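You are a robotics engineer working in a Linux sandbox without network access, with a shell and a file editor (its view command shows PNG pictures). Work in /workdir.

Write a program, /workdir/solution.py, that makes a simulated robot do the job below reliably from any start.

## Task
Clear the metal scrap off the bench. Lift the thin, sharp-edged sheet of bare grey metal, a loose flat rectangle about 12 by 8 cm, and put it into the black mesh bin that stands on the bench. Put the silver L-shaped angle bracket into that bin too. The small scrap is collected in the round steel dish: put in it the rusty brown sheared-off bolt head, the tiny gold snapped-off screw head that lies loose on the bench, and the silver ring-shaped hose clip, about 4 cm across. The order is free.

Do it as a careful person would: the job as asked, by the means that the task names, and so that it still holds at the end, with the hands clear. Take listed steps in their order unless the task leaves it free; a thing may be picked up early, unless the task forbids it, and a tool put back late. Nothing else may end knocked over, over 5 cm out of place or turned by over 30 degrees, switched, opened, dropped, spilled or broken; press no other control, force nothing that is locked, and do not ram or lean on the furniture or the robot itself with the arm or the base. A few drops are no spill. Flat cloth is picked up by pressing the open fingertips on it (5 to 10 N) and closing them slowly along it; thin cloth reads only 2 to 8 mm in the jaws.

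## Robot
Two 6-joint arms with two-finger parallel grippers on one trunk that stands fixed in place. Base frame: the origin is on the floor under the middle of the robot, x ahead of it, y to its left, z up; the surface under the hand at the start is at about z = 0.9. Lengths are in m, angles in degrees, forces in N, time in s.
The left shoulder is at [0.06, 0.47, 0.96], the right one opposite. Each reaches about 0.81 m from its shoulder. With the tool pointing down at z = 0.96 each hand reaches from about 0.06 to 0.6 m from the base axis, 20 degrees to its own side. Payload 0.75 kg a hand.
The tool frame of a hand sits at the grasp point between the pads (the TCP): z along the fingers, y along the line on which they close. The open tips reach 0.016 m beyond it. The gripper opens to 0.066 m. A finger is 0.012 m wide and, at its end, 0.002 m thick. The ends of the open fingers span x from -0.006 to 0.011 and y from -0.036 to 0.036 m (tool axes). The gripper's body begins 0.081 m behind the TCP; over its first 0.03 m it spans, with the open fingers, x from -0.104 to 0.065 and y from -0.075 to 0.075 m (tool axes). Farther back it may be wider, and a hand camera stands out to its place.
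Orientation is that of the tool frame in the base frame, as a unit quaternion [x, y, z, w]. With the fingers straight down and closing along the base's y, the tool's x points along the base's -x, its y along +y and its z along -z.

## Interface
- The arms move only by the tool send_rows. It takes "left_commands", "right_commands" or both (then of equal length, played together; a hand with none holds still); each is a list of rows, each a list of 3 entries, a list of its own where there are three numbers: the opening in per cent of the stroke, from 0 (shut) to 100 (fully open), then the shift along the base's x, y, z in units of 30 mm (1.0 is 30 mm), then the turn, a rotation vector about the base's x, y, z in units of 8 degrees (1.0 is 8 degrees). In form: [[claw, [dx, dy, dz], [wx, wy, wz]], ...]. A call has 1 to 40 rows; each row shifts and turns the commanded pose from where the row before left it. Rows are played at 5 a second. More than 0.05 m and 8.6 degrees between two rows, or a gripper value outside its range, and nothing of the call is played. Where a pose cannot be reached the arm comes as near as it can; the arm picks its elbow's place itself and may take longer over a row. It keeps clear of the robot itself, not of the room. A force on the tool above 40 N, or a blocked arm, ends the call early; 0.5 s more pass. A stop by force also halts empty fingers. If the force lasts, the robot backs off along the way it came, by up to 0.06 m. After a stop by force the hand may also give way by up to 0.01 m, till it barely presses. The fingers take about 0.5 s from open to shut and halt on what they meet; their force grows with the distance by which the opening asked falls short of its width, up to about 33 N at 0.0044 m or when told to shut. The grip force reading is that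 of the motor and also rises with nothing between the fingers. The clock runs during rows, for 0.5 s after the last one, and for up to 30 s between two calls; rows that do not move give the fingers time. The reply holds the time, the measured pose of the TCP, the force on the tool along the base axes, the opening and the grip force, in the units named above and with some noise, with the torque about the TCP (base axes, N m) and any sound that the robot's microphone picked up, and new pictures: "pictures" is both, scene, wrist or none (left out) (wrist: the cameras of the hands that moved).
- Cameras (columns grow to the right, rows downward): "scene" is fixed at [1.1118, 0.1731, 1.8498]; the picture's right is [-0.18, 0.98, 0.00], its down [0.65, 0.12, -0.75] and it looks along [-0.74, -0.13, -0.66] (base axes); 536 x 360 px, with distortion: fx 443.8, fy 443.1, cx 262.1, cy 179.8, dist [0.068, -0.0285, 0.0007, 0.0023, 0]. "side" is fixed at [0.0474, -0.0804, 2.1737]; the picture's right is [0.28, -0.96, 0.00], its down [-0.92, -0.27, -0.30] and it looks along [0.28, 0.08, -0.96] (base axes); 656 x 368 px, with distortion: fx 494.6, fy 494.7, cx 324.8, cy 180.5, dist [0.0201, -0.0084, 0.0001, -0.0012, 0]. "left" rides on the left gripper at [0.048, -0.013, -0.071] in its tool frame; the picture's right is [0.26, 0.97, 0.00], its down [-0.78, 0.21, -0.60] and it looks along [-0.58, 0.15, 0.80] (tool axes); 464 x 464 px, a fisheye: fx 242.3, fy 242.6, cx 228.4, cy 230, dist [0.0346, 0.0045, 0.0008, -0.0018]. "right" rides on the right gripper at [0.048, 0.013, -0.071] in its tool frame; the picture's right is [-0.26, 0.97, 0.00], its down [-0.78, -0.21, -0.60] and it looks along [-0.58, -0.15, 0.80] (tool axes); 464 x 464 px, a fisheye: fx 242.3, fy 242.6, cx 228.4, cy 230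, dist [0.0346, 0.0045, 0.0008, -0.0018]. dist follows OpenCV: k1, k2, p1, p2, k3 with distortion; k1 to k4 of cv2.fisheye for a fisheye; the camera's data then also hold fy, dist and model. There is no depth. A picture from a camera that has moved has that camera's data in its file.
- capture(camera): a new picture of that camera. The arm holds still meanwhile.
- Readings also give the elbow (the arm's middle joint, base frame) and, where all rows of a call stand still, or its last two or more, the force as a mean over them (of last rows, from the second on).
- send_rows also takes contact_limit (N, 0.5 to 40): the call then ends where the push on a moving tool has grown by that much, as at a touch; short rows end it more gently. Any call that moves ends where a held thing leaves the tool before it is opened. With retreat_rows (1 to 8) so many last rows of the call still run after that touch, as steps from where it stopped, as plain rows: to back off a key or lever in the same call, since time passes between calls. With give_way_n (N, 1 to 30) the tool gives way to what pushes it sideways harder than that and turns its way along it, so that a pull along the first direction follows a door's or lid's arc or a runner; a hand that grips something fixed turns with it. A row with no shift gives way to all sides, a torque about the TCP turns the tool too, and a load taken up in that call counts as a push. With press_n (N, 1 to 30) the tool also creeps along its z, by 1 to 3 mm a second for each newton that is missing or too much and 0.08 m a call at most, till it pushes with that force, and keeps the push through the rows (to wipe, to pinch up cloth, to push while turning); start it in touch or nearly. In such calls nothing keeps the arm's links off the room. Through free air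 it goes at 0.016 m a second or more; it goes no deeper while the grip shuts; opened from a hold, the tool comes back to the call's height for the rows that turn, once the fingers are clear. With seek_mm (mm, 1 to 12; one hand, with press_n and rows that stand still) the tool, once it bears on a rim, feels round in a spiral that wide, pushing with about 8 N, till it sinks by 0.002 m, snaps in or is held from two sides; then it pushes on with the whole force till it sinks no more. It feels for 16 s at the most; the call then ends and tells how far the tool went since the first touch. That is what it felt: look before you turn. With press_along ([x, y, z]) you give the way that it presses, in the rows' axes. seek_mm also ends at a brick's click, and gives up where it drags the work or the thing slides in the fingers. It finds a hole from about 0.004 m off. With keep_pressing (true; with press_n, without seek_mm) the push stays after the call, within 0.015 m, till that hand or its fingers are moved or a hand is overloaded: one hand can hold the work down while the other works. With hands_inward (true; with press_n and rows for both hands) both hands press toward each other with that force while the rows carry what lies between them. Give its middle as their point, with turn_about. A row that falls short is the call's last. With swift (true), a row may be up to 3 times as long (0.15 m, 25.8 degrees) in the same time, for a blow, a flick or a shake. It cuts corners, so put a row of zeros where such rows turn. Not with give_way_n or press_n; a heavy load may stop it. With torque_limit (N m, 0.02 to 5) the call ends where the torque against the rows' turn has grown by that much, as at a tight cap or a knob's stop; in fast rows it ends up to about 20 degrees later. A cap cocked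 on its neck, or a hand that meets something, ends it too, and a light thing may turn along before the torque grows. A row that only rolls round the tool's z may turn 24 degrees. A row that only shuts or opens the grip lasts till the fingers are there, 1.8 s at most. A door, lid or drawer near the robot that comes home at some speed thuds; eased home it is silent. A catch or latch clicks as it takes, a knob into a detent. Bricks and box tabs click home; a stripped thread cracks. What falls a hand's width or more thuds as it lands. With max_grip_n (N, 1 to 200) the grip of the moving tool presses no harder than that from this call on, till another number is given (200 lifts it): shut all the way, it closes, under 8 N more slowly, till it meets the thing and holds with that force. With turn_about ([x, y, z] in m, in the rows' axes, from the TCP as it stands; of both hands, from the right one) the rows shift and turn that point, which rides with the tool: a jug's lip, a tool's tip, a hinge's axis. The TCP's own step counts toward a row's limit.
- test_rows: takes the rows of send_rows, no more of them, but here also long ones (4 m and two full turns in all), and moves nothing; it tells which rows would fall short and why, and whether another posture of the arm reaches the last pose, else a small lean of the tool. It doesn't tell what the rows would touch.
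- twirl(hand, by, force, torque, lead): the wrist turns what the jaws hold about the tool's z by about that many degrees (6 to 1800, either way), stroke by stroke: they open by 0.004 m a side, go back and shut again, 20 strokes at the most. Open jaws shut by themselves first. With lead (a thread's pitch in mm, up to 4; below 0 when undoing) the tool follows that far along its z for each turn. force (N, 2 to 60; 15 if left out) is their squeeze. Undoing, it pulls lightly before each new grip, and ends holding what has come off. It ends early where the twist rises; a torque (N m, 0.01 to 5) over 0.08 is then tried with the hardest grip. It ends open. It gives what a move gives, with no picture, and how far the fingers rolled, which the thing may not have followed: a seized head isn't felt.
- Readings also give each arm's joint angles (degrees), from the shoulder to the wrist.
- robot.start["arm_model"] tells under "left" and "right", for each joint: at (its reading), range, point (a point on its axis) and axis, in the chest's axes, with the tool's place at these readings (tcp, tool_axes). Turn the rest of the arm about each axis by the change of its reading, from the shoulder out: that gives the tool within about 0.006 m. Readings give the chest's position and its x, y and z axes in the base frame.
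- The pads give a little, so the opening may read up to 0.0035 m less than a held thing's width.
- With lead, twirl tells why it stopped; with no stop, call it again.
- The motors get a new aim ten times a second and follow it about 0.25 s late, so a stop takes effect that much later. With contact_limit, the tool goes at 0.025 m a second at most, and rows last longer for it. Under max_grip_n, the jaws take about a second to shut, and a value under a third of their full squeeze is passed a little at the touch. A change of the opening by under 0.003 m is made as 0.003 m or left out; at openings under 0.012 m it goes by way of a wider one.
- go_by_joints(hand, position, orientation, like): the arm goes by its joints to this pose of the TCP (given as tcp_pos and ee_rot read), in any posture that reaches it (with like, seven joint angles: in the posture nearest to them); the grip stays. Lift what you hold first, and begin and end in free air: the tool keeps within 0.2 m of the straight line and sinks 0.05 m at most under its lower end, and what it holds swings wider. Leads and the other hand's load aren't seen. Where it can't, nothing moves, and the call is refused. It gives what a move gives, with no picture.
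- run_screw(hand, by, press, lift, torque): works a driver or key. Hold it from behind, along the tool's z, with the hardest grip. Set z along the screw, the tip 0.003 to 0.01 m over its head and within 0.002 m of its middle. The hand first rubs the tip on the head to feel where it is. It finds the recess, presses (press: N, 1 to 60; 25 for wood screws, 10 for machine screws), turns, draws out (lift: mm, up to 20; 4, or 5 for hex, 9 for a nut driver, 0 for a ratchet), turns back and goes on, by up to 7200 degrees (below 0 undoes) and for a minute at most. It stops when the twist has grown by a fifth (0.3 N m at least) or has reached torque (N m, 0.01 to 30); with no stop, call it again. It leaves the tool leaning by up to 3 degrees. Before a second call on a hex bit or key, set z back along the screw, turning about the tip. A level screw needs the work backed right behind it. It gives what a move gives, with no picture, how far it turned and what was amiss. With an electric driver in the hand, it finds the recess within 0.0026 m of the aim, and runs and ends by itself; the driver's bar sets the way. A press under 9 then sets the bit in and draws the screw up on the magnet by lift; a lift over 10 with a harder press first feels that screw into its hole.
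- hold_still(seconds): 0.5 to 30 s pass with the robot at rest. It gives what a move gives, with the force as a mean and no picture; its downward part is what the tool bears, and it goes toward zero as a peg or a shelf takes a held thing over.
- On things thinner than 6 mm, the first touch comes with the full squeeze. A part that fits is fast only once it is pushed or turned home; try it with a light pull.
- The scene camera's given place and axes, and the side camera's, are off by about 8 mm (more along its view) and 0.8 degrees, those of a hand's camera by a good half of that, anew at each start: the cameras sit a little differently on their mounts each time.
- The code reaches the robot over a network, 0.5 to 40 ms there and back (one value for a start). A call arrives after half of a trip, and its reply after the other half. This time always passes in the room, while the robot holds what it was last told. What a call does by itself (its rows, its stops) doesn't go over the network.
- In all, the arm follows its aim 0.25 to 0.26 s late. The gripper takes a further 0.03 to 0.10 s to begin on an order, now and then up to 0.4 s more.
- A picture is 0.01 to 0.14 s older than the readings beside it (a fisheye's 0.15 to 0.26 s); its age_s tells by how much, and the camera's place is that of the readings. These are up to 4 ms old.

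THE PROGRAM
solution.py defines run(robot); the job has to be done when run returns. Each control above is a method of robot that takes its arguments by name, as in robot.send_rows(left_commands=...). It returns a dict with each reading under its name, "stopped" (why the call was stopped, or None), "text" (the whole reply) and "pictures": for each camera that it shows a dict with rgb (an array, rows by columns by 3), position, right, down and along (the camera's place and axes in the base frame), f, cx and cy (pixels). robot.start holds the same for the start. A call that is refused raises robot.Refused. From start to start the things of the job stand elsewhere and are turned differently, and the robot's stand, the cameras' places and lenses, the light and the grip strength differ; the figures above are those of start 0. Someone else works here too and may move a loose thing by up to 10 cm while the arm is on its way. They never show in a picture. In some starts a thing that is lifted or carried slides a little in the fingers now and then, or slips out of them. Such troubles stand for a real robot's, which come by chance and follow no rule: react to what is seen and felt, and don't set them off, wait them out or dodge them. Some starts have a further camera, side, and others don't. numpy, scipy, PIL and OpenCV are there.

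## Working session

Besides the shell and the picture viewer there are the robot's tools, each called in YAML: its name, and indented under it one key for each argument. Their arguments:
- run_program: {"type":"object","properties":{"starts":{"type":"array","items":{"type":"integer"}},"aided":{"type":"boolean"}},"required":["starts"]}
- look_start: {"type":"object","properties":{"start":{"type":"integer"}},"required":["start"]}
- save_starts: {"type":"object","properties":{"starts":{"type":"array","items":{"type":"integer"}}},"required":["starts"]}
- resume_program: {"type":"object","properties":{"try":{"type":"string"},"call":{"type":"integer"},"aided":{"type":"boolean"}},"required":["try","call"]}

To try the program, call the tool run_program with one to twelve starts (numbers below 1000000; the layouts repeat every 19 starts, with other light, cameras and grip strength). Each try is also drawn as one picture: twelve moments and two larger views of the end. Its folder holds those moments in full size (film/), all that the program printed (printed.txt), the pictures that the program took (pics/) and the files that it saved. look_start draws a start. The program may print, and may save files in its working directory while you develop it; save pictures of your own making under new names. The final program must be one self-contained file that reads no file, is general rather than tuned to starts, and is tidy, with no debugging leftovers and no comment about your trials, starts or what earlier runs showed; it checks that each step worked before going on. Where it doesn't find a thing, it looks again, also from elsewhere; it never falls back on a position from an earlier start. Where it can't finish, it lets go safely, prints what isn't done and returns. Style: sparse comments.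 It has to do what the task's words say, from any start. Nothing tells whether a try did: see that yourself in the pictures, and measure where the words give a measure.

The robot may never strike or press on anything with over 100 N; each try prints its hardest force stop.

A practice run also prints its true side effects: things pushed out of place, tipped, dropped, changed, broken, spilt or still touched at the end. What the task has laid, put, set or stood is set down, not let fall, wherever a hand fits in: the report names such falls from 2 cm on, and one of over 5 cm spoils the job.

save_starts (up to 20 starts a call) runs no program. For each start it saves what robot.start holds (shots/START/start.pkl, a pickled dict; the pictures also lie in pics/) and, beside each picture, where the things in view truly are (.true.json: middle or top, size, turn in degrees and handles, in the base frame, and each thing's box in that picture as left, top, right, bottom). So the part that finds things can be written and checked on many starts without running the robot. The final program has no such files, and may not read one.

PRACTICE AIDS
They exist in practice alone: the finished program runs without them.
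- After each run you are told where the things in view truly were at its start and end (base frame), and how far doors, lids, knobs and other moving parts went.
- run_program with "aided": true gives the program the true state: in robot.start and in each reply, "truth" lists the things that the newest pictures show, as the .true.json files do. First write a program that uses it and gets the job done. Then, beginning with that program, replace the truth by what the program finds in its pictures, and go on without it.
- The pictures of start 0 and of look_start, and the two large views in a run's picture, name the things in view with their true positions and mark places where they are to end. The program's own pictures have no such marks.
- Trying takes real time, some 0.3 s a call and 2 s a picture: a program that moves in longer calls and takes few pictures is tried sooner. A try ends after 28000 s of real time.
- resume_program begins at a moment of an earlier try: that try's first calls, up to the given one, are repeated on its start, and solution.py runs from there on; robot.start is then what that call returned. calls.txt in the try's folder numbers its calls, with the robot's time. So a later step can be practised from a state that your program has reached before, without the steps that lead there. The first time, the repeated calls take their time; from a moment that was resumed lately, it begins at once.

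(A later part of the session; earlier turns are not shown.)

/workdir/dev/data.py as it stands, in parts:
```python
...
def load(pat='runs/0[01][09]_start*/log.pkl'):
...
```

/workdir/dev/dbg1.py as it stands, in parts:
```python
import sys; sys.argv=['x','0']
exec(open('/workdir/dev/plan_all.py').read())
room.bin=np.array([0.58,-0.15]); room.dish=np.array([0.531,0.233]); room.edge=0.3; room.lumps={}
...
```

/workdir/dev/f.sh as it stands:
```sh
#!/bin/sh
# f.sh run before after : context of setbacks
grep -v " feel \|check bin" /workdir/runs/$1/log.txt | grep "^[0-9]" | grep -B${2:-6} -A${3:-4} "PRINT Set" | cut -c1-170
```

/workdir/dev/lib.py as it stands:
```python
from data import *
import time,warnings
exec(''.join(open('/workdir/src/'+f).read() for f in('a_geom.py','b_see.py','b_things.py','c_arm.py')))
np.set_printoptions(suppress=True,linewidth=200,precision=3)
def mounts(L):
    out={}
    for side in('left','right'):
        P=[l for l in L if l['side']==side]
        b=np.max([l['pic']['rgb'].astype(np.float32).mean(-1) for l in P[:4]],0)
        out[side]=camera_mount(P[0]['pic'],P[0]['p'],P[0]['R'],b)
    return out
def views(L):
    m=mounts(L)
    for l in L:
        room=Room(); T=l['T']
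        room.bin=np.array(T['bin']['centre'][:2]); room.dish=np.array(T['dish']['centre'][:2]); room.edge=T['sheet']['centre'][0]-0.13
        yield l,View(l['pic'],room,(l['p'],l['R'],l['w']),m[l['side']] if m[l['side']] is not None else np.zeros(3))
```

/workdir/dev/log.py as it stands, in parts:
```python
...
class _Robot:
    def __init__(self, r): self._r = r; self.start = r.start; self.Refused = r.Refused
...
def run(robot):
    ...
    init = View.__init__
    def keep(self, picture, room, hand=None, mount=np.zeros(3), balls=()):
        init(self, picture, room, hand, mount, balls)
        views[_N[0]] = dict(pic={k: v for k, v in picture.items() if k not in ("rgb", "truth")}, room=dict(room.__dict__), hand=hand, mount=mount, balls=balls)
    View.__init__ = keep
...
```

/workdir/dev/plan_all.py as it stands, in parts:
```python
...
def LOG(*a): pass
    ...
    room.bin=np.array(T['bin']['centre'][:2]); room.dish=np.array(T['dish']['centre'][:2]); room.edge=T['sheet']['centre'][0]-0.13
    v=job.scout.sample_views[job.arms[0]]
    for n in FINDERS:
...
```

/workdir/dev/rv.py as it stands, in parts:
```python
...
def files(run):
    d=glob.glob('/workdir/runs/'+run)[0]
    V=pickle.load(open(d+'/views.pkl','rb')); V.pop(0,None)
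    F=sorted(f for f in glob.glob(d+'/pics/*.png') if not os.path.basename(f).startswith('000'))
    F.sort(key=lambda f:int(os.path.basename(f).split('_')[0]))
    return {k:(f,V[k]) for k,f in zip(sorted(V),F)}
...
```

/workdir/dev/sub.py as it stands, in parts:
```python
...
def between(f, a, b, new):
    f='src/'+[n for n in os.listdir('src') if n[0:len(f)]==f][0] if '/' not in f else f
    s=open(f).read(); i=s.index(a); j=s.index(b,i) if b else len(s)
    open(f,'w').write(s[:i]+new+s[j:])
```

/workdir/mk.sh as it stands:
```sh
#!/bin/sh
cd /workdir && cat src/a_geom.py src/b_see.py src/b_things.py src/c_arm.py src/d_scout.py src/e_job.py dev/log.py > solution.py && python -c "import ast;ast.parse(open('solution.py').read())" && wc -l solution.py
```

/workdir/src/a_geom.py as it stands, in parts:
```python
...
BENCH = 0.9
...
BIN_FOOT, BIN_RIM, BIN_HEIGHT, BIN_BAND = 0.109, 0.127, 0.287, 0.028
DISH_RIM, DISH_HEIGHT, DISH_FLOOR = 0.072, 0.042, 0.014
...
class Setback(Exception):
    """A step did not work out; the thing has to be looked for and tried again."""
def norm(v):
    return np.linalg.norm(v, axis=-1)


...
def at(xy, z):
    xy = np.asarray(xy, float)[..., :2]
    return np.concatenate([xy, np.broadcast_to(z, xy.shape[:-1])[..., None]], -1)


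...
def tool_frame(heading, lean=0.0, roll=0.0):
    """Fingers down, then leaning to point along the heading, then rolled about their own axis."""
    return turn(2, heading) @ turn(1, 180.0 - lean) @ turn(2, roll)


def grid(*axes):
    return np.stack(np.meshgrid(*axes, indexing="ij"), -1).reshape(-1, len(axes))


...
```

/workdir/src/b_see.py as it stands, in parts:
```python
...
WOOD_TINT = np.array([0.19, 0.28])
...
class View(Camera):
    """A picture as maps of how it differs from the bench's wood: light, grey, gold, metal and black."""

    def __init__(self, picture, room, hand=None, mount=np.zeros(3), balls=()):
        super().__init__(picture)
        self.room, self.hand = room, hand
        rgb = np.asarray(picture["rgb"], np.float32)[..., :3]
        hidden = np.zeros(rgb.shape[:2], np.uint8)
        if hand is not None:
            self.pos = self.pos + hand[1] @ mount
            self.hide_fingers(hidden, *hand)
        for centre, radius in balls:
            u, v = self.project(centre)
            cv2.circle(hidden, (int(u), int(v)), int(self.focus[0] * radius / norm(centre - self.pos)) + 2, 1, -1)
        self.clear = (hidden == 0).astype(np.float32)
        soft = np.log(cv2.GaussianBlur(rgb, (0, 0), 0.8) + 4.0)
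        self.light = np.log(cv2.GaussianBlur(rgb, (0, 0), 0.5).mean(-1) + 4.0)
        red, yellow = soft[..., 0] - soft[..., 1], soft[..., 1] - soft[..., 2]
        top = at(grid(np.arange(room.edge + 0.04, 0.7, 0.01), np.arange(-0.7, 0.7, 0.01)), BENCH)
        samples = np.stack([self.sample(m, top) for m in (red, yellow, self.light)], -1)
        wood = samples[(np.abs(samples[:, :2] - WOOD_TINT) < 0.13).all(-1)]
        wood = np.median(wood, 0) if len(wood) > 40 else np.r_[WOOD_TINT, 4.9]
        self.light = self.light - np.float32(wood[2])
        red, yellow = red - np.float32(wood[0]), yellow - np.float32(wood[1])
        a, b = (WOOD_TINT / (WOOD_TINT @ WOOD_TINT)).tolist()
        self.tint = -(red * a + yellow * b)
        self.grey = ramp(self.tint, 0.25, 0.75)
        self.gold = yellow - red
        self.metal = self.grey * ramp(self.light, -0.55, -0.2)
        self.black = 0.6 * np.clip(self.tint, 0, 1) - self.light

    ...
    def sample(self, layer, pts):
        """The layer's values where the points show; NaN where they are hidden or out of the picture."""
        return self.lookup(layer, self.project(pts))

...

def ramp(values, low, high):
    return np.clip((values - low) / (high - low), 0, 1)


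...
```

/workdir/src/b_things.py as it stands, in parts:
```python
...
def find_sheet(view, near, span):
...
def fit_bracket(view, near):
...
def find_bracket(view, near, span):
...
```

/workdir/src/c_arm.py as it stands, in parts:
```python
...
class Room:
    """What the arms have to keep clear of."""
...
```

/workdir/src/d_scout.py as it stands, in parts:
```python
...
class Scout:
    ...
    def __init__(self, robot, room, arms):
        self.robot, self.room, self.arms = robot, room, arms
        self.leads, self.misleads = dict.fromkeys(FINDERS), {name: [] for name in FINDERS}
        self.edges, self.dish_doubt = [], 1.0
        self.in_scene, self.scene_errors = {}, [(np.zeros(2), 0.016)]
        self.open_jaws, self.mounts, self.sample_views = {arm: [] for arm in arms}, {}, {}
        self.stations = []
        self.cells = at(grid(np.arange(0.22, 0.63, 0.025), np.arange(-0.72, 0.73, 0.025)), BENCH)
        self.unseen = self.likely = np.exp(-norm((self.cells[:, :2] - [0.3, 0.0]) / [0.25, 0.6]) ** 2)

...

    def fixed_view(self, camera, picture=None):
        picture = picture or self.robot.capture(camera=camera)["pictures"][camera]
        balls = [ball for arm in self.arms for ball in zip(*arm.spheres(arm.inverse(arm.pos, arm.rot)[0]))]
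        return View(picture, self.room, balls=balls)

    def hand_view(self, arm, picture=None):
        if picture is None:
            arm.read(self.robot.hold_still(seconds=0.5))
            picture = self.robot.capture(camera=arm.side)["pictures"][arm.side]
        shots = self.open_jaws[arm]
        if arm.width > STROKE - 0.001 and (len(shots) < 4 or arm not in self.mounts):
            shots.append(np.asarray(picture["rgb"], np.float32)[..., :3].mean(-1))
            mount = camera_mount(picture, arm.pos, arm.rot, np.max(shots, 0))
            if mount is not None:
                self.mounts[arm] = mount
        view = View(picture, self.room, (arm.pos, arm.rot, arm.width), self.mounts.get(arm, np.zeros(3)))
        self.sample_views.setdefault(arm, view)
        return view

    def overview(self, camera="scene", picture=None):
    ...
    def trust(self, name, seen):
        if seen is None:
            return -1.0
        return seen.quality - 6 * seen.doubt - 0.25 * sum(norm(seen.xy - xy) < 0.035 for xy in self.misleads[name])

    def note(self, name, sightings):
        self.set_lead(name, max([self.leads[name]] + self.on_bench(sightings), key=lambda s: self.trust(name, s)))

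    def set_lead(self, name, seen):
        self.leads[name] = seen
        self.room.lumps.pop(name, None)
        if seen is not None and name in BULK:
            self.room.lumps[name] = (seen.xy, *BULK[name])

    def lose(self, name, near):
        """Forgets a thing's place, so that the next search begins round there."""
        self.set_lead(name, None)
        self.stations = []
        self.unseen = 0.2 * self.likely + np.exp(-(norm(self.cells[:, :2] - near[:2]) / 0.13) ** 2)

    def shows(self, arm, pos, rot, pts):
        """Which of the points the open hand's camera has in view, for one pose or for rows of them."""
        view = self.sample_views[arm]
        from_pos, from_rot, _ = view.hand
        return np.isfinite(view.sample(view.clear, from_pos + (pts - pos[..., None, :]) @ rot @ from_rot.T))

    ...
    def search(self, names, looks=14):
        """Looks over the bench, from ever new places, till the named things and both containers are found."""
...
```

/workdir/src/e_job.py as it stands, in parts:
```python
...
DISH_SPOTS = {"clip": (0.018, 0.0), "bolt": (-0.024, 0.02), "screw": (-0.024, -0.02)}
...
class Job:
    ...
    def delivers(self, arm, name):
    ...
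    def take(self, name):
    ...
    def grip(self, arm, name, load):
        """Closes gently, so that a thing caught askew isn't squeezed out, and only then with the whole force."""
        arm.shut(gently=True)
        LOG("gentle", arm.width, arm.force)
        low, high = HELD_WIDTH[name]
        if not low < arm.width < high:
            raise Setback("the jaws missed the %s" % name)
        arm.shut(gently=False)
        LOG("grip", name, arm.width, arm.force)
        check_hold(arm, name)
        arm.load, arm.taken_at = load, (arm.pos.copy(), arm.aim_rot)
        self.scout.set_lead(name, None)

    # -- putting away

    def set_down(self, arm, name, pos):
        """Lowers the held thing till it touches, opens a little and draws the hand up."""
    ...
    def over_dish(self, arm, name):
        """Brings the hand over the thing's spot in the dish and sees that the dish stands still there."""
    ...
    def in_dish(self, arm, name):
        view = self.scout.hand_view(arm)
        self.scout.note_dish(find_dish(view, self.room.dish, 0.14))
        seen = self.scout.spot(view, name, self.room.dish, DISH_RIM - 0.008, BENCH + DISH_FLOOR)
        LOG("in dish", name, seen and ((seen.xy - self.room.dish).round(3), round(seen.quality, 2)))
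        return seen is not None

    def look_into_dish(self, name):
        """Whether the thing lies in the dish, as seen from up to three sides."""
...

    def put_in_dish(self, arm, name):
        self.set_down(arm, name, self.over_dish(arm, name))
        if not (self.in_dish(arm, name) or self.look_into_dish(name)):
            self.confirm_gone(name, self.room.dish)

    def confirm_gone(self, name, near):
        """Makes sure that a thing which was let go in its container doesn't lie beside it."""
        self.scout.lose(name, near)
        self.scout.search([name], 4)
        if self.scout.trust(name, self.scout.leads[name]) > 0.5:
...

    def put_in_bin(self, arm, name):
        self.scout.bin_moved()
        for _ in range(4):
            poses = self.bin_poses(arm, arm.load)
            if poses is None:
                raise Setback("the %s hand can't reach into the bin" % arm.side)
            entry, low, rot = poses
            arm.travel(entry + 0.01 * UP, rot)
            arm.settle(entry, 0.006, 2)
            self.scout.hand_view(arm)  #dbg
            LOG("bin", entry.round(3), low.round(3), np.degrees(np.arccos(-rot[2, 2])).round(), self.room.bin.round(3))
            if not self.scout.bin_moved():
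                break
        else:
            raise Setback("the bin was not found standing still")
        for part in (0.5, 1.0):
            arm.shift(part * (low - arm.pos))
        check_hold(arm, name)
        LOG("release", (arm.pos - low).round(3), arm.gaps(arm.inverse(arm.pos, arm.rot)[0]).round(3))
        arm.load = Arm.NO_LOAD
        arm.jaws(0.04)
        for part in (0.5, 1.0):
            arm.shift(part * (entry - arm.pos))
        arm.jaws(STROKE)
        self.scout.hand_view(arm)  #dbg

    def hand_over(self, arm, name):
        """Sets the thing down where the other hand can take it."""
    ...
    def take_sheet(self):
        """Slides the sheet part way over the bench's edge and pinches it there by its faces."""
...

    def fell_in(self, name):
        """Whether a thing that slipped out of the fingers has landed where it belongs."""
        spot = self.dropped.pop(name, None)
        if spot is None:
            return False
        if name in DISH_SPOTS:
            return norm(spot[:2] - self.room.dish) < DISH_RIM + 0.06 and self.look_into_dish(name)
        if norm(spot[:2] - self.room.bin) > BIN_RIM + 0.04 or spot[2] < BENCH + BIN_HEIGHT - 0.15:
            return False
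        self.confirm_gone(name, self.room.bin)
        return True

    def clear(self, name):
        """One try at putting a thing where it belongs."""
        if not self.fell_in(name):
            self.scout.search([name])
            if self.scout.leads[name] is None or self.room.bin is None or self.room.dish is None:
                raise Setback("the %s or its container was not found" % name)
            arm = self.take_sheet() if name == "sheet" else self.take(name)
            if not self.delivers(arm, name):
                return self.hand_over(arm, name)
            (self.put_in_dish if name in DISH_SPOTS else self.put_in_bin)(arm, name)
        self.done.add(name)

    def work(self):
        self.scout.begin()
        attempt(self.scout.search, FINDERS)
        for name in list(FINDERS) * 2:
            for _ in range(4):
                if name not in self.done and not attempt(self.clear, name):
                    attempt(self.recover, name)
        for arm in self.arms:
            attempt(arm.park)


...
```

```bash
cd /workdir && dev/f.sh 019_start151 5 9 | head -32; echo; grep -v " feel " runs/019_start203/log.txt | grep "^[0-9]" | awk '$1<12 || ($1>150 && $1<260)' | cut -c1-200 | grep -v "aim\|miss" | head -40; python dev/rv.py 5 0.7 0 019_start151:38-55 019_start203:3-20,200-235
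```

```text
32 aim clip [0.3854 0.3613 0.9178] [0.3829, 0.3606], 0.5, 140
32 miss [ 1.5 -1.  -0.3]
33 gentle 0.0416 [ 2.7  3.4 10.6]
34 grip clip 0.0411 [0.  6.2 8.1]
35 TEXT time_s: 53.0
35 PRINT Setback: the left arm did not get there stopped in row 6 left hand: the held thing left the tool; the commanded pose is now the measured one.
42 in dish clip None
45 in dish clip [ 0.003, -0.024], 0.49
45 hover bolt left 0.5 [0.262 0.353 0.916] 0.0 -15.0 0
48 steady bolt [0.258 , 0.3579], 0.85, 0, None
50 steady bolt [0.258 , 0.3581], 0.83, 0, None
55 aim bolt [0.2608 0.3578 0.9636] [0.2565, 0.3579], 0.87, 0
58 aim bolt [0.2574 0.3595 0.9411] [0.2553, 0.3569], 0.8, 0
70 aim bolt [0.2571 0.3564 0.9157] [0.2557, 0.357 ], 0.73, 0
70 miss [ 0.4  0.4 -0. ]
--
98 hover screw left 2.1 [0.262 0.144 0.916] 0.0 -60.0 0
101 steady screw [0.26  , 0.1459], 0.96, 0, None
103 steady screw [0.2601, 0.1459], 0.89, 0, None
108 aim screw [0.2629 0.1464 0.9659] None
110 aim screw [0.2627 0.1465 0.9656] None
110 PRINT Setback: the screw is no longer under the hand.
113 hover screw left 3.7 [0.259 0.146 0.916] 0.0 -165.0 0
116 steady screw [0.3089, 0.0847], 0.94, 0, None
118 steady screw [0.309 , 0.0848], 0.94, 0, None
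119 hover screw left 3.4 [0.308 0.084 0.917] 20.0 -142.0 0
122 steady screw [0.3094, 0.0836], 1.0, 0, None
124 steady screw [0.3094, 0.0834], 1.0, 0, None
129 aim screw [0.3087 0.0826 0.9664] [0.3085, 0.0838], 0.93, 0
132 aim screw [0.3088 0.0823 0.94  ] [0.3076, 0.0834], 0.82, 0
144 aim screw [0.3058 0.0821 0.9168] [0.3069, 0.083 ], 0.72, 0

3 search left [0.39 0.1  1.07] {'clip': [0.429, 0.082], 0.82, 'bolt': [0.307, 0.204], 0.88, 'screw': [ 0.416, -0.129], 0.64, 'sheet': [ 0.425, -0.373], 1.0}
7 search right [ 0.39 -0.4   1.07] {'clip': [0.429, 0.082], 0.82, 'bolt': [0.307, 0.204], 0.88, 'screw': [ 0.416, -0.129], 0.64, 'sheet': [ 0.425, -0.373], 1.0}
11 search left [0.39 0.4  1.07] {'clip': [0.429, 0.082], 0.82, 'bolt': [0.307, 0.204], 0.88, 'screw': [ 0.416, -0.129], 0.64, 'sheet': [ 0.425, -0.373], 1.0}
151 check bin [ 0.571, -0.153], 0.86 {'bin': [ 0.57070722, -0.15368295], 'dish': [0.519, 0.226]} [ 0.58  -0.149]
171 gentle 0.0139 [-5.5  2.   3.6]
172 grip bolt 0.0132 [ 2.7 -5.7 13.5]
177 dish [0.504 0.252 0.993] [0.526, 0.232], 0.83
195 in dish bolt [-0.025,  0.015], 0.78
195 hover screw left 13.0 [ 0.407 -0.121  0.917] 40.0 135.0 0
198 steady screw [ 0.4113, -0.117 ], 0.8, 0, None
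200 steady screw [ 0.4116, -0.1169], 0.85, 0, None
201 check bin [ 0.571, -0.154], 0.86 {'bin': [ 0.57070722, -0.15368295], 'dish': [0.519, 0.226]} [ 0.579 -0.149]
229 gentle 0.0086 [ 4.9 -9.8  7.5]
230 grip screw 0.0086 [ 3.6 -8.7  7.1]
236 dish [0.5   0.214 0.991] [0.524, 0.231], 0.8
255 in dish screw [-0.024, -0.024], 0.62
259 search right [ 0.54 -0.4   1.07] {}
```

View /workdir/pics/a.png

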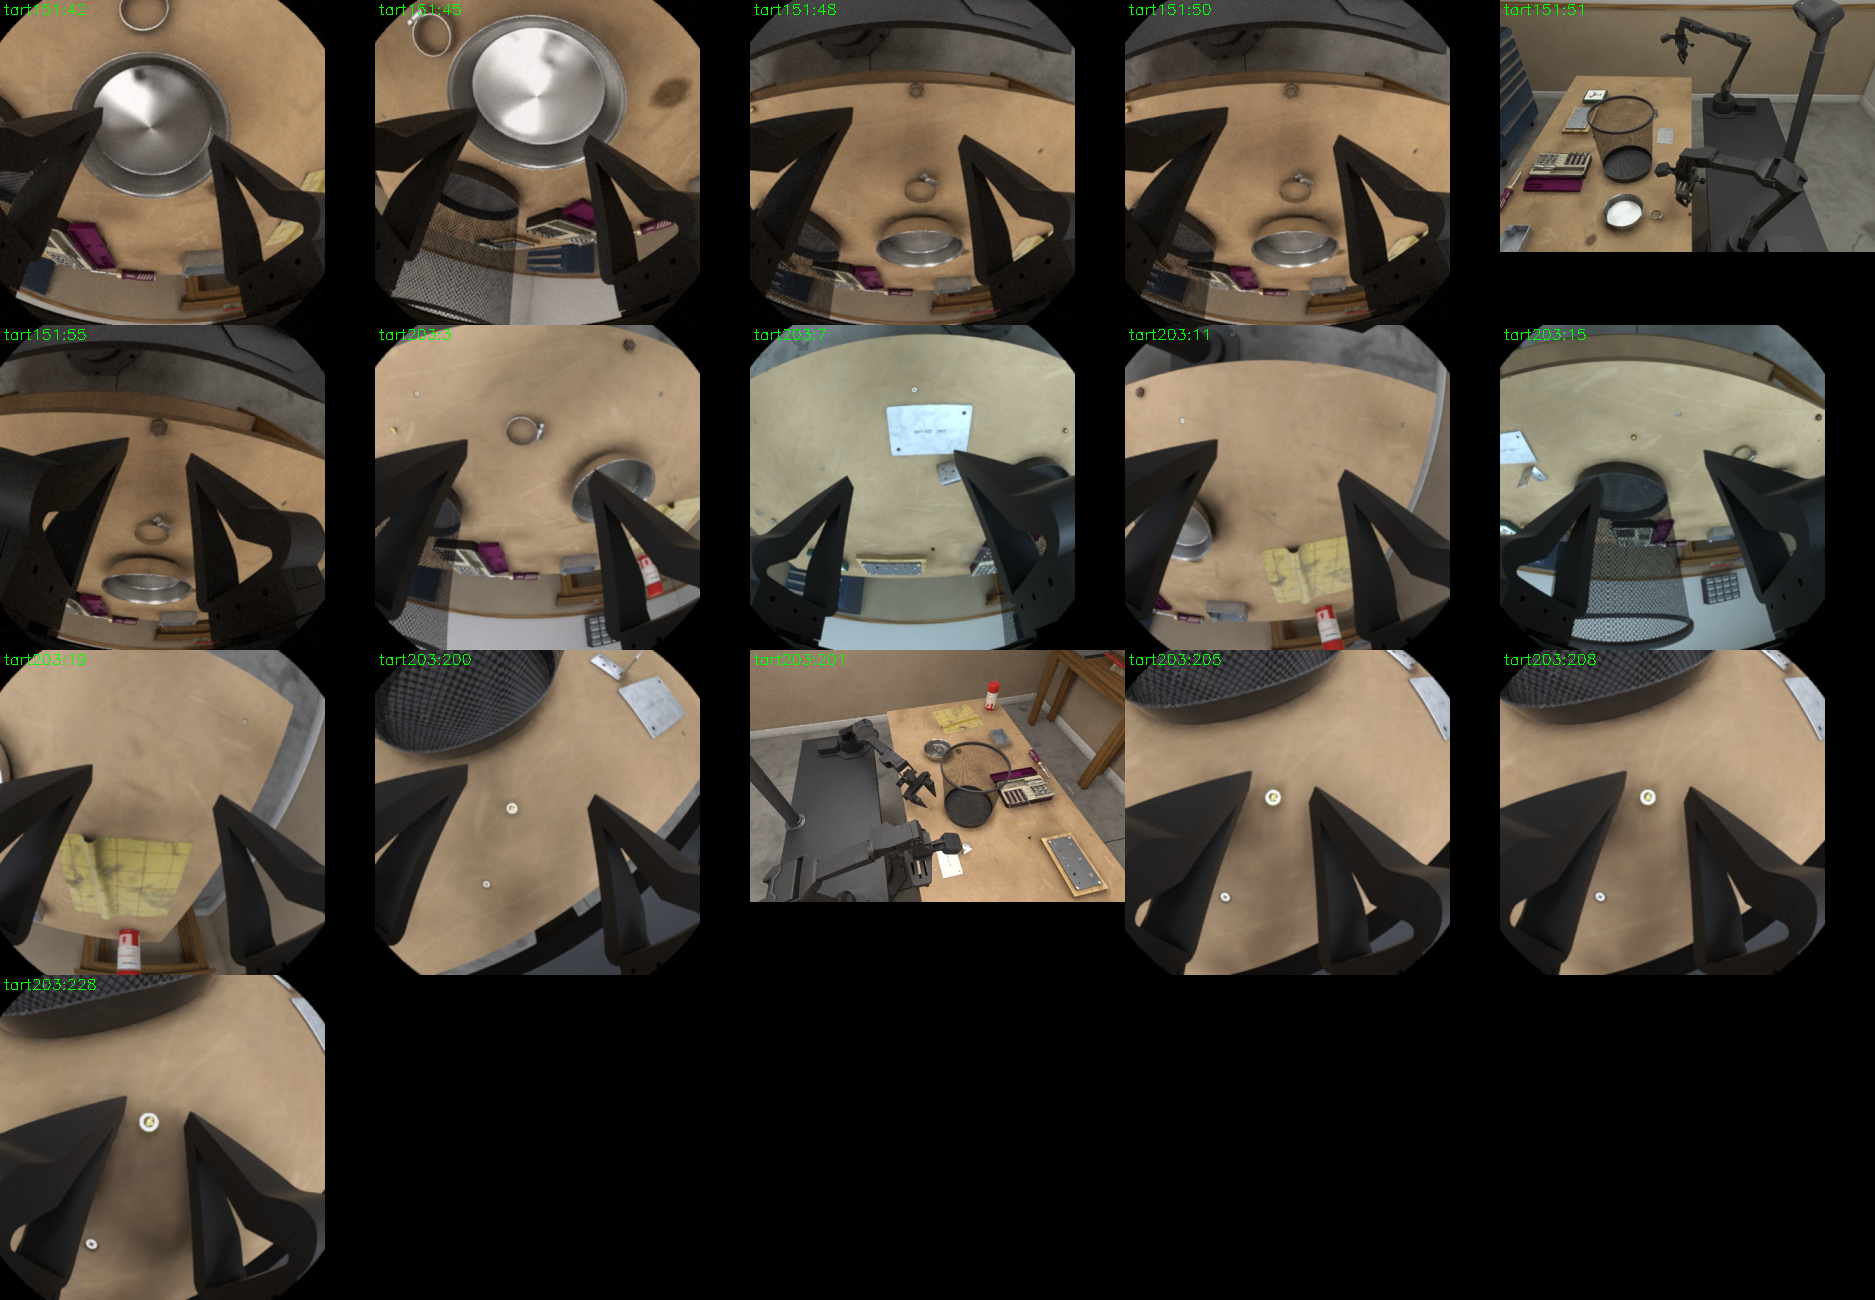

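```bash
cd /workdir/dev && cat > t20.py <<'EOF'
from rv import *
import warnings,collections; warnings.simplefilter('ignore')
def woodmode(samples):
    samples=samples[np.isfinite(samples).all(-1)]
    s=samples[(samples[:,2]>np.percentile(samples[:,2],80)-0.6)&(np.abs(samples[:,:2]-WOOD_TINT)<0.32).all(-1)]
    c=s[::max(1,len(s)//100),:2]
    votes=(norm(c[:,None]-s[:,:2])<0.05)
    return np.median(s[votes[np.argmax(votes.sum(1))]],0), votes.sum(1).max()/len(samples), len(samples)
out=collections.defaultdict(list)
for d in sorted(glob.glob('/workdir/runs/01[789]*')):
    run=os.path.basename(d); F=files(run)
    ks=list(F)
    for k in ks[:70:3]:
        f,v=F[k]; pic=dict(v['pic'],rgb=cv2.imread(f)[...,::-1].copy()); room=Room(); room.__dict__.update(v['room'])
        w=View(pic,room,v['hand'],v['mount'],v['balls'])
        rgb=pic['rgb'].astype(np.float32); soft=np.log(cv2.GaussianBlur(rgb,(0,0),0.8)+4)
        top=at(grid(np.arange(room.edge+0.04,0.7,0.01),np.arange(-0.7,0.7,0.01)),BENCH)
        S=np.stack([w.sample(m,top) for m in (soft[...,0]-soft[...,1],soft[...,1]-soft[...,2],np.log(rgb.mean(-1)+4))],-1)
        if np.isfinite(S).all(-1).sum()<40: print(run,k,'few'); continue
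        m,sh,n=woodmode(S); out[run,f.split('_')[-1][:-4]].append([*m,sh,n])
A=[]
for k,v in out.items():
    v=np.array(v); med=np.median(v,0); dev=np.abs(v[:,:2]-med[:2]).max()
    A.append(med)
    if dev>0.05 or np.abs(med[:2]-WOOD_TINT).max()>0.09 or v[:,3].min()<0.3: print(k,len(v),med,'dev %.3f'%dev,'minshare %.2f'%v[:,3].min(),v[:,4].min())
A=np.array(A); print(A.mean(0),A.std(0),A.min(0),A.max(0))
EOF
python t20.py
```

```text
018_start149 408 few
019_start206 316 few
('017_start114', 'left') 13 [  0.301   0.335   4.95    0.669 913.   ] dev 0.016 minshare 0.51 361.0
('017_start114', 'right') 7 [   0.214    0.282    4.976    0.512 1581.   ] dev 0.014 minshare 0.30 658.0
('017_start115', 'right') 9 [   0.166    0.295    4.923    0.542 1404.   ] dev 0.090 minshare 0.36 385.0
('017_start122', 'right') 7 [  0.211   0.304   5.009   0.673 972.   ] dev 0.278 minshare 0.42 471.0
('018_start131', 'left') 11 [  0.217   0.308   5.07    0.637 798.   ] dev 0.051 minshare 0.38 322.0
('018_start137', 'right') 11 [   0.193    0.291    4.971    0.591 1173.   ] dev 0.082 minshare 0.38 87.0
('018_start138', 'right') 8 [  0.177   0.285   4.884   0.711 997.5  ] dev 0.289 minshare 0.23 217.0
('018_start140', 'left') 12 [  0.221   0.306   4.964   0.728 933.   ] dev 0.282 minshare 0.40 337.0
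('018_start145', 'right') 8 [   0.162    0.297    4.92     0.698 1267.5  ] dev 0.089 minshare 0.30 191.0
('018_start147', 'right') 7 [   0.174    0.263    5.059    0.587 1308.   ] dev 0.088 minshare 0.42 338.0
('018_start151', 'left') 14 [   0.205    0.294    4.949    0.68  1065.5  ] dev 0.010 minshare 0.28 496.0
('019_start151', 'left') 11 [  0.206   0.288   4.895   0.719 841.   ] dev 0.274 minshare 0.36 193.0
('019_start191', 'right') 7 [   0.181    0.238    4.941    0.494 1437.   ] dev 0.087 minshare 0.35 453.0
('019_start193', 'left') 11 [  0.195   0.28    4.881   0.732 589.   ] dev 0.016 minshare 0.28 259.0
('019_start194', 'right') 8 [   0.196    0.307    4.997    0.548 1029.   ] dev 0.079 minshare 0.36 258.0
('019_start203', 'right') 6 [   0.023    0.168    5.095    0.875 1053.   ] dev 0.004 minshare 0.60 696.0
('019_start206', 'right') 6 [   0.207    0.279    4.927    0.821 1145.   ] dev 0.073 minshare 0.62 756.0
('019_start208', 'left') 11 [  0.182   0.269   4.845   0.641 943.   ] dev 0.067 minshare 0.40 339.0
[   0.191    0.286    4.957    0.735 2222.964] [   0.033    0.032    0.084    0.094 1684.844] [  0.023   0.168   4.77    0.494 455.5  ] [   0.301    0.366    5.248    0.958 5703.   ]
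```

```bash
cd /workdir && python - <<'EOF'
import sys; sys.path.insert(0,'/workdir/dev'); from sub import *
sub('b_see','def __init__(self, picture, room, hand=None, mount=np.zeros(3), balls=()):','def __init__(self, picture, room, wood=None, hand=None, mount=np.zeros(3), balls=()):')
between('b_see','        wood = samples[(np.abs(','        self.light = self.light - np','''        samples = samples[np.isfinite(samples).all(-1)]
        self.wood = commonest_colour(samples) if wood is None else wood
        alike = samples[(np.abs(samples - self.wood) < [0.1, 0.1, 1.0]).all(-1)]
        wood = np.median(alike, 0) if len(alike) > 40 else self.wood
''')
sub('b_see','''def ramp(values''','''def commonest_colour(samples):
    """The colour of the bench's wood in this camera, whatever its cast."""
    light = samples[samples[:, 2] > np.percentile(samples[:, 2], 80) - 0.6]
    alike = norm(light[::len(light) // 100 + 1, None, :2] - light[:, :2]) < 0.05
    return np.median(light[alike[np.argmax(alike.sum(1))]], 0)


def ramp(values''')
sub('d','''        return View(picture, self.room, balls=balls)''','''        return self.view(camera, picture, balls=balls)''')
sub('d','''        view = View(picture, self.room, (arm.pos, arm.rot, arm.width), self.mounts.get(arm, np.zeros(3)))
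        self.sample_views.setdefault(arm, view)
        return view
''','''        return self.view(arm.side, picture, hand=(arm.pos, arm.rot, arm.width), mount=self.mounts.get(arm, np.zeros(3)))
''')
sub('d','''    def fixed_view(self''','''    def view(self, camera, picture, **setting):
        first = self.first_views.get(camera)
        view = View(picture, self.room, first and first.wood, **setting)
        self.first_views.setdefault(camera, view)
        return view

    def fixed_view(self''')
sub('d','self.mounts, self.sample_views =','self.mounts, self.first_views =')
sub('d','self.sample_views[arm]','self.first_views[arm.side]')
sub('dev/plan_all.py','sample_views[job.arms[0]]','first_views["left"]')
sub('dev/log.py','''    def keep(self, picture, room, hand=None, mount=np.zeros(3), balls=()):
        init(self, picture, room, hand, mount, balls)''','''    def keep(self, picture, room, wood=None, hand=None, mount=np.zeros(3), balls=()):
        init(self, picture, room, wood, hand, mount, balls)
        if wood is None: LOG("wood", self.wood.round(3))''')
sub('dev/log.py','hand=hand, mount=mount','wood=wood, hand=hand, mount=mount')
sub('dev/rv.py',"View(pic,room,v['hand']","View(pic,room,v.get('wood'),v['hand']")

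between('e','    def fell_in(self','    def work(self','''    def fell_in(self, name):
        """Whether a thing that slipped out of the fingers and isn't on the bench has landed where it belongs."""
        spot = self.dropped.get(name)
        if spot is None or self.scout.sees(name):
            return False
        if name in DISH_SPOTS:
            return norm(spot[:2] - self.room.dish) < DISH_RIM + 0.1 and self.look_into_dish(name)
        return norm(spot[:2] - self.room.bin) < BIN_RIM + 0.04 and spot[2] > BENCH + BIN_HEIGHT - 0.15

    def clear(self, name):
        """One try at putting a thing where it belongs."""
        self.scout.search([name])
        if not self.fell_in(name):
            if self.scout.leads[name] is None or self.room.bin is None or self.room.dish is None:
                raise Setback("the %s or its container was not found" % name)
            arm = self.take_sheet() if name == "sheet" else self.take(name)
            if not self.delivers(arm, name):
                self.hand_over(arm, name)
                return
            (self.put_in_dish if name in DISH_SPOTS else self.put_in_bin)(arm, name)
        self.scout.set_lead(name, None)
        self.done.add(name)

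''')
between('e','    def put_in_dish(self','    def put_in_bin','''    def put_in_dish(self, arm, name):
        self.set_down(arm, name, self.over_dish(arm, name))
        if not (self.in_dish(arm, name) or self.look_into_dish(name)):
            self.scout.lose(name, self.room.dish)
            self.scout.search([name], 4)
            if self.scout.sees(name):
                raise Setback("the %s lies on the bench again" % name)

''')
sub('e','''        self.scout.set_lead(name, None)

    # -- putting''','''        self.scout.set_lead(name, None)
        self.dropped.pop(name, None)

    # -- putting''')
sub('d','''    def note(self, name''','''    def sees(self, name):
        return self.trust(name, self.leads[name]) > 0.45

    def note(self, name''')
EOF
./mk.sh; grep -n "View(" dev/*.py | grep -v "^dev/t[0-9]\b" | cut -c1-150 | head; grep "check bin\| bin \|release\|SOUND" runs/019_start193/log.txt | cut -c1-120; dev/f.sh 019_start190 7 3;  dev/f.sh 019_start196 6 4; dev/f.sh 019_start203 6 2 | head -12
cd dev; cat > t21.py <<'EOF'
from rv import *
import warnings; warnings.simplefilter('ignore')
A=[]
for d in sorted(glob.glob('/workdir/runs/01[789]*'))+glob.glob('/workdir/shots/*'):
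    for f in glob.glob(d+'/pics/000_*.png'):
        j=f[:-4]+'.json'
        if not os.path.exists(j): continue
        pic=json.load(open(j)); pic['rgb']=cv2.imread(f)[...,::-1].copy()
        cam=f.split('_')[-1][:-4]; hand=None
        if cam in('left','right'): hand=(np.array([0.3,0.47 if cam=='left' else -0.47,1.158]),tool_frame(0),0.066)
        v=View(pic,Room(),None,hand); A.append(v.wood)
        if np.abs(v.wood[:2]-WOOD_TINT).max()>0.09: print(f,v.wood)
print(len(A),np.mean(A,0),np.std(A,0))
EOF
python t21.py
```

```text
1657 solution.py
dev/lib.py:17:        yield l,View(l['pic'],room,(l['p'],l['R'],l['w']),m[l['side']] if m[l['side']] is not None else np.zeros(3))
dev/rv.py:13:    w=View(pic,room,v.get('wood'),v['hand'],v['mount'],v['balls']); w.rgb=pic['rgb']; return w
dev/t14.py:17:        v=View(d['pictures'][cam],room,balls=balls); e={}
dev/t15.py:6:        v=view(F[k]); top=TopView(v,v.room.dish,0.07,BENCH+DISH_FLOOR+0.004)
dev/t20.py:15:        w=View(pic,room,v['hand'],v['mount'],v['balls'])
13 check bin [0.514, 0.138], 0.82 {'bin': [0.5156759 , 0.13774529], 'dish': [0.514, 0.391]} [0.508 0.13 ]
70 check bin [0.516, 0.137], 0.83 {'bin': [0.5156759 , 0.13774529], 'dish': [0.514, 0.391]} [0.506 0.129]
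124 check bin [0.515, 0.138], 0.83 {'bin': [0.5156759 , 0.13774529], 'dish': [0.514, 0.391]} [0.504 0.129]
180 check bin [0.516, 0.138], 0.82 {'bin': [0.5156759 , 0.13774529], 'dish': [0.514, 0.391]} [0.504 0.128]
213 check bin [0.516, 0.137], 0.83 {'bin': [0.5156759 , 0.13774529], 'dish': [0.514, 0.391]} [0.504 0.128]
226 check bin [0.516, 0.137], 0.83 {'bin': [0.5156759 , 0.13774529], 'dish': [0.514, 0.391]} [0.504 0.128]
229 bin [0.494 0.136 1.272] [0.52  0.116 1.202] 50.0 [0.504 0.128]
230 check bin [0.517, 0.135], 0.89 {'bin': [0.5156759 , 0.13774529], 'dish': [0.514, 0.391]} [0.504 0.128]
232 release [-0.001  0.001 -0.   ] [0.038 0.286 0.265]
233 SOUND heard thud
341 check bin [0.516, 0.137], 0.82 {'bin': [0.5156759 , 0.13774529], 'dish': [0.514, 0.391]} [0.504 0.128]
344 bin [0.465 0.158 1.327] [0.508 0.125 1.232] 60.0 [0.504 0.128]
345 check bin [0.517, 0.135], 0.88 {'bin': [0.5156759 , 0.13774529], 'dish': [0.514, 0.391]} [0.504 0.128]
347 release [-0.004  0.003  0.008] [0.036 0.28  0.25 ]
348 SOUND heard thud
15 search right [ 0.27 -0.1   1.07] {'clip': [0.27 , 0.032], 0.83, 'bolt': [0.337, 0.085], 0.77, 'screw': [ 0.265, -0.066], 0.95, 'bracket': [ 0.462, -0.416], 0.81, 'shee
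15 hover clip left 1.5 [0.271 0.032 0.916] 0.0 23.0 0
19 steady clip None
21 steady clip None
23 steady clip None
25 steady clip None
27 steady clip None
27 PRINT Setback: the clip is not where it was seen.
30 search left [0.34 0.1  1.07] {'clip': [0.36 , 0.021], 0.84}
30 hover clip left 5.8 [0.359 0.021 0.917] 20.0 -173.0 0
33 steady clip [0.3658, 0.0297], 0.75, 10, None
189 in dish screw [-0.023, -0.017], 0.73
189 hover bracket right 1.3 [ 0.493 -0.357  0.932] 0.0 -67.0 0
193 steady bracket [ 0.4566, -0.3491], 0.74, -164, 'flat'
195 steady bracket [ 0.4566, -0.3489], 0.75, -162, 'flat'
200 aim bracket [ 0.479  -0.343   0.9713] None
202 aim bracket [ 0.4789 -0.3432  0.9711] None
202 PRINT Setback: the bracket is no longer under the hand.
205 hover bracket right 6.8 [ 0.479 -0.343  0.933] 10.0 -75.0 0
208 steady bracket None
210 steady bracket None
212 steady bracket None
214 steady bracket None
216 steady bracket None
216 PRINT Setback: the bracket is not where it was seen.
219 search right [ 0.5  -0.4   1.07] {'bracket': [ 0.457, -0.356], 0.85}
222 search right [ 0.43 -0.4   1.07] {'bracket': [ 0.457, -0.356], 0.85}
222 hover bracket right 7.4 [ 0.48  -0.351  0.933] 10.0 15.0 1
225 steady bracket [ 0.4521, -0.3481], 0.84, -158, 'flat'
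82 miss [ 6.   1.5 -0.1]
85 aim clip [0.4333 0.0786 0.9285] [0.4316, 0.0752], 0.63, 85
85 miss [ 2.7  0.8 -0. ]
88 aim clip [0.4327 0.076  0.9282] [0.4316, 0.075 ], 0.64, 85
88 miss [0.2 0.8 0. ]
89 gentle 0.0 [-0.4  0.8  3.2]
89 PRINT Setback: the jaws missed the clip.
93 hover clip left 3.9 [0.431 0.074 0.916] 0.0 -112.0 0
96 steady clip [0.4337, 0.0824], 0.76, 85, None
--
290 search left [0.54 0.2  1.07] {}
294 search right [ 0.54 -0.6   1.07] {}
/workdir/runs/017_start114/pics/000_left.png [0.305 0.336 4.814]
/workdir/runs/019_start203/pics/000_right.png [0.023 0.164 5.128]
204 [0.187 0.278 4.958] [0.032 0.03  0.1  ]
```

```bash
cd /workdir && sed -i 's/View(l\[.pic.\],room,(/View(l["pic"],room,None,(/' dev/lib.py; awk '$1>=60 && $1<=89' runs/019_start203/log.txt | cut -c1-120; python dev/rv.py 5 0.7 0 019_start203:70-88 019_start196:195,200,208 019_start190:19; cd dev; cat > t16.py <<'EOF'
from rv import *
import warnings; warnings.simplefilter('ignore')
F=files('019_start196')
for k in (195,200,208):
    v=view(F[k]); c=np.array([0.456,-0.349]); print(k,[(s.xy,round(s.quality,2)) for s in find_sheet(v,c,0.12)],[(s.xy,round(s.quality,2),round(s.yaw),np.round(s.info,2)) for s in find_bracket(v,c,0.04)+[fit_bracket(v,c)]])
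EOF
python t16.py
```

```text
60 check bin [ 0.571, -0.153], 0.86 {'bin': [ 0.57070722, -0.15368295], 'dish': [0.519, 0.226]} [ 0.578 -0.15 ]
64 aim clip [0.4307 0.0847 0.9398] [0.4343, 0.0842], 0.79, 85
67 aim clip [0.4328 0.0843 0.9423] [0.4341, 0.0844], 0.8, 90
67 feel 26.3 [ -16.9 -942.3   -6.9] [1.6 1.  0. ]
68 feel 21.8 [ -14.2 -937.8    3.9] [-0.3  1.3  0. ]
69 feel 14.5 [ -16.6 -930.5    4.5] [ 0.1 -0.4  0. ]
70 feel 13.0 [ -15.1 -929.     3.5] [-0.4  0.1  0. ]
71 feel 12.0 [ -13.1 -928.     4.6] [-0.9  0.6  0. ]
72 feel 7.1 [ -15.  -923.1    4.1] [-0.5  0.   0. ]
73 feel 3.6 [ -15.5 -919.6    4.2] [-0.4 -0.4  0. ]
74 feel 1.7 [ -14.4 -917.7    5.7] [-0.1 -0.5  0. ]
75 feel 1.6 [ -11.5 -917.6    8. ] [-0.3 -0.4  0. ]
76 feel 1.6 [  -8.5 -917.6   10.1] [-0.2 -0.6  0. ]
79 aim clip [0.4332 0.0875 0.9184] [0.4349, 0.0835], 0.71, 90
79 miss [ 2.4 -2.6 -0.2]
82 aim clip [0.4368 0.0835 0.9286] [0.4335, 0.0771], 0.62, 90
82 miss [ 6.   1.5 -0.1]
85 aim clip [0.4333 0.0786 0.9285] [0.4316, 0.0752], 0.63, 85
85 miss [ 2.7  0.8 -0. ]
88 aim clip [0.4327 0.076  0.9282] [0.4316, 0.075 ], 0.64, 85
88 miss [0.2 0.8 0. ]
89 gentle 0.0 [-0.4  0.8  3.2]
89 PRINT Setback: the jaws missed the clip.
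195 [(array([ 0.391, -0.329]), np.float64(0.96))] [(array([ 0.456, -0.349]), np.float64(0.75), -162, array([388.54,   0.87,   0.8 ,   1.  ,   0.  ])), (array([ 0.448, -0.351]), np.float64(0.29), 10, array([434.3 ,   0.85,   0.65,   0.69,   0.  ]))]
200 [(array([ 0.386, -0.328]), np.float64(0.95))] [(array([ 0.442, -0.347]), np.float64(0.2), 0, array([471.22,   0.89,   0.69,   0.56,   0.  ]))]
208 [(array([ 0.387, -0.33 ]), np.float64(0.96))] [(array([ 0.444, -0.351]), np.float64(0.27), 9, array([434.64,   0.87,   0.67,   0.65,   0.  ]))]
```

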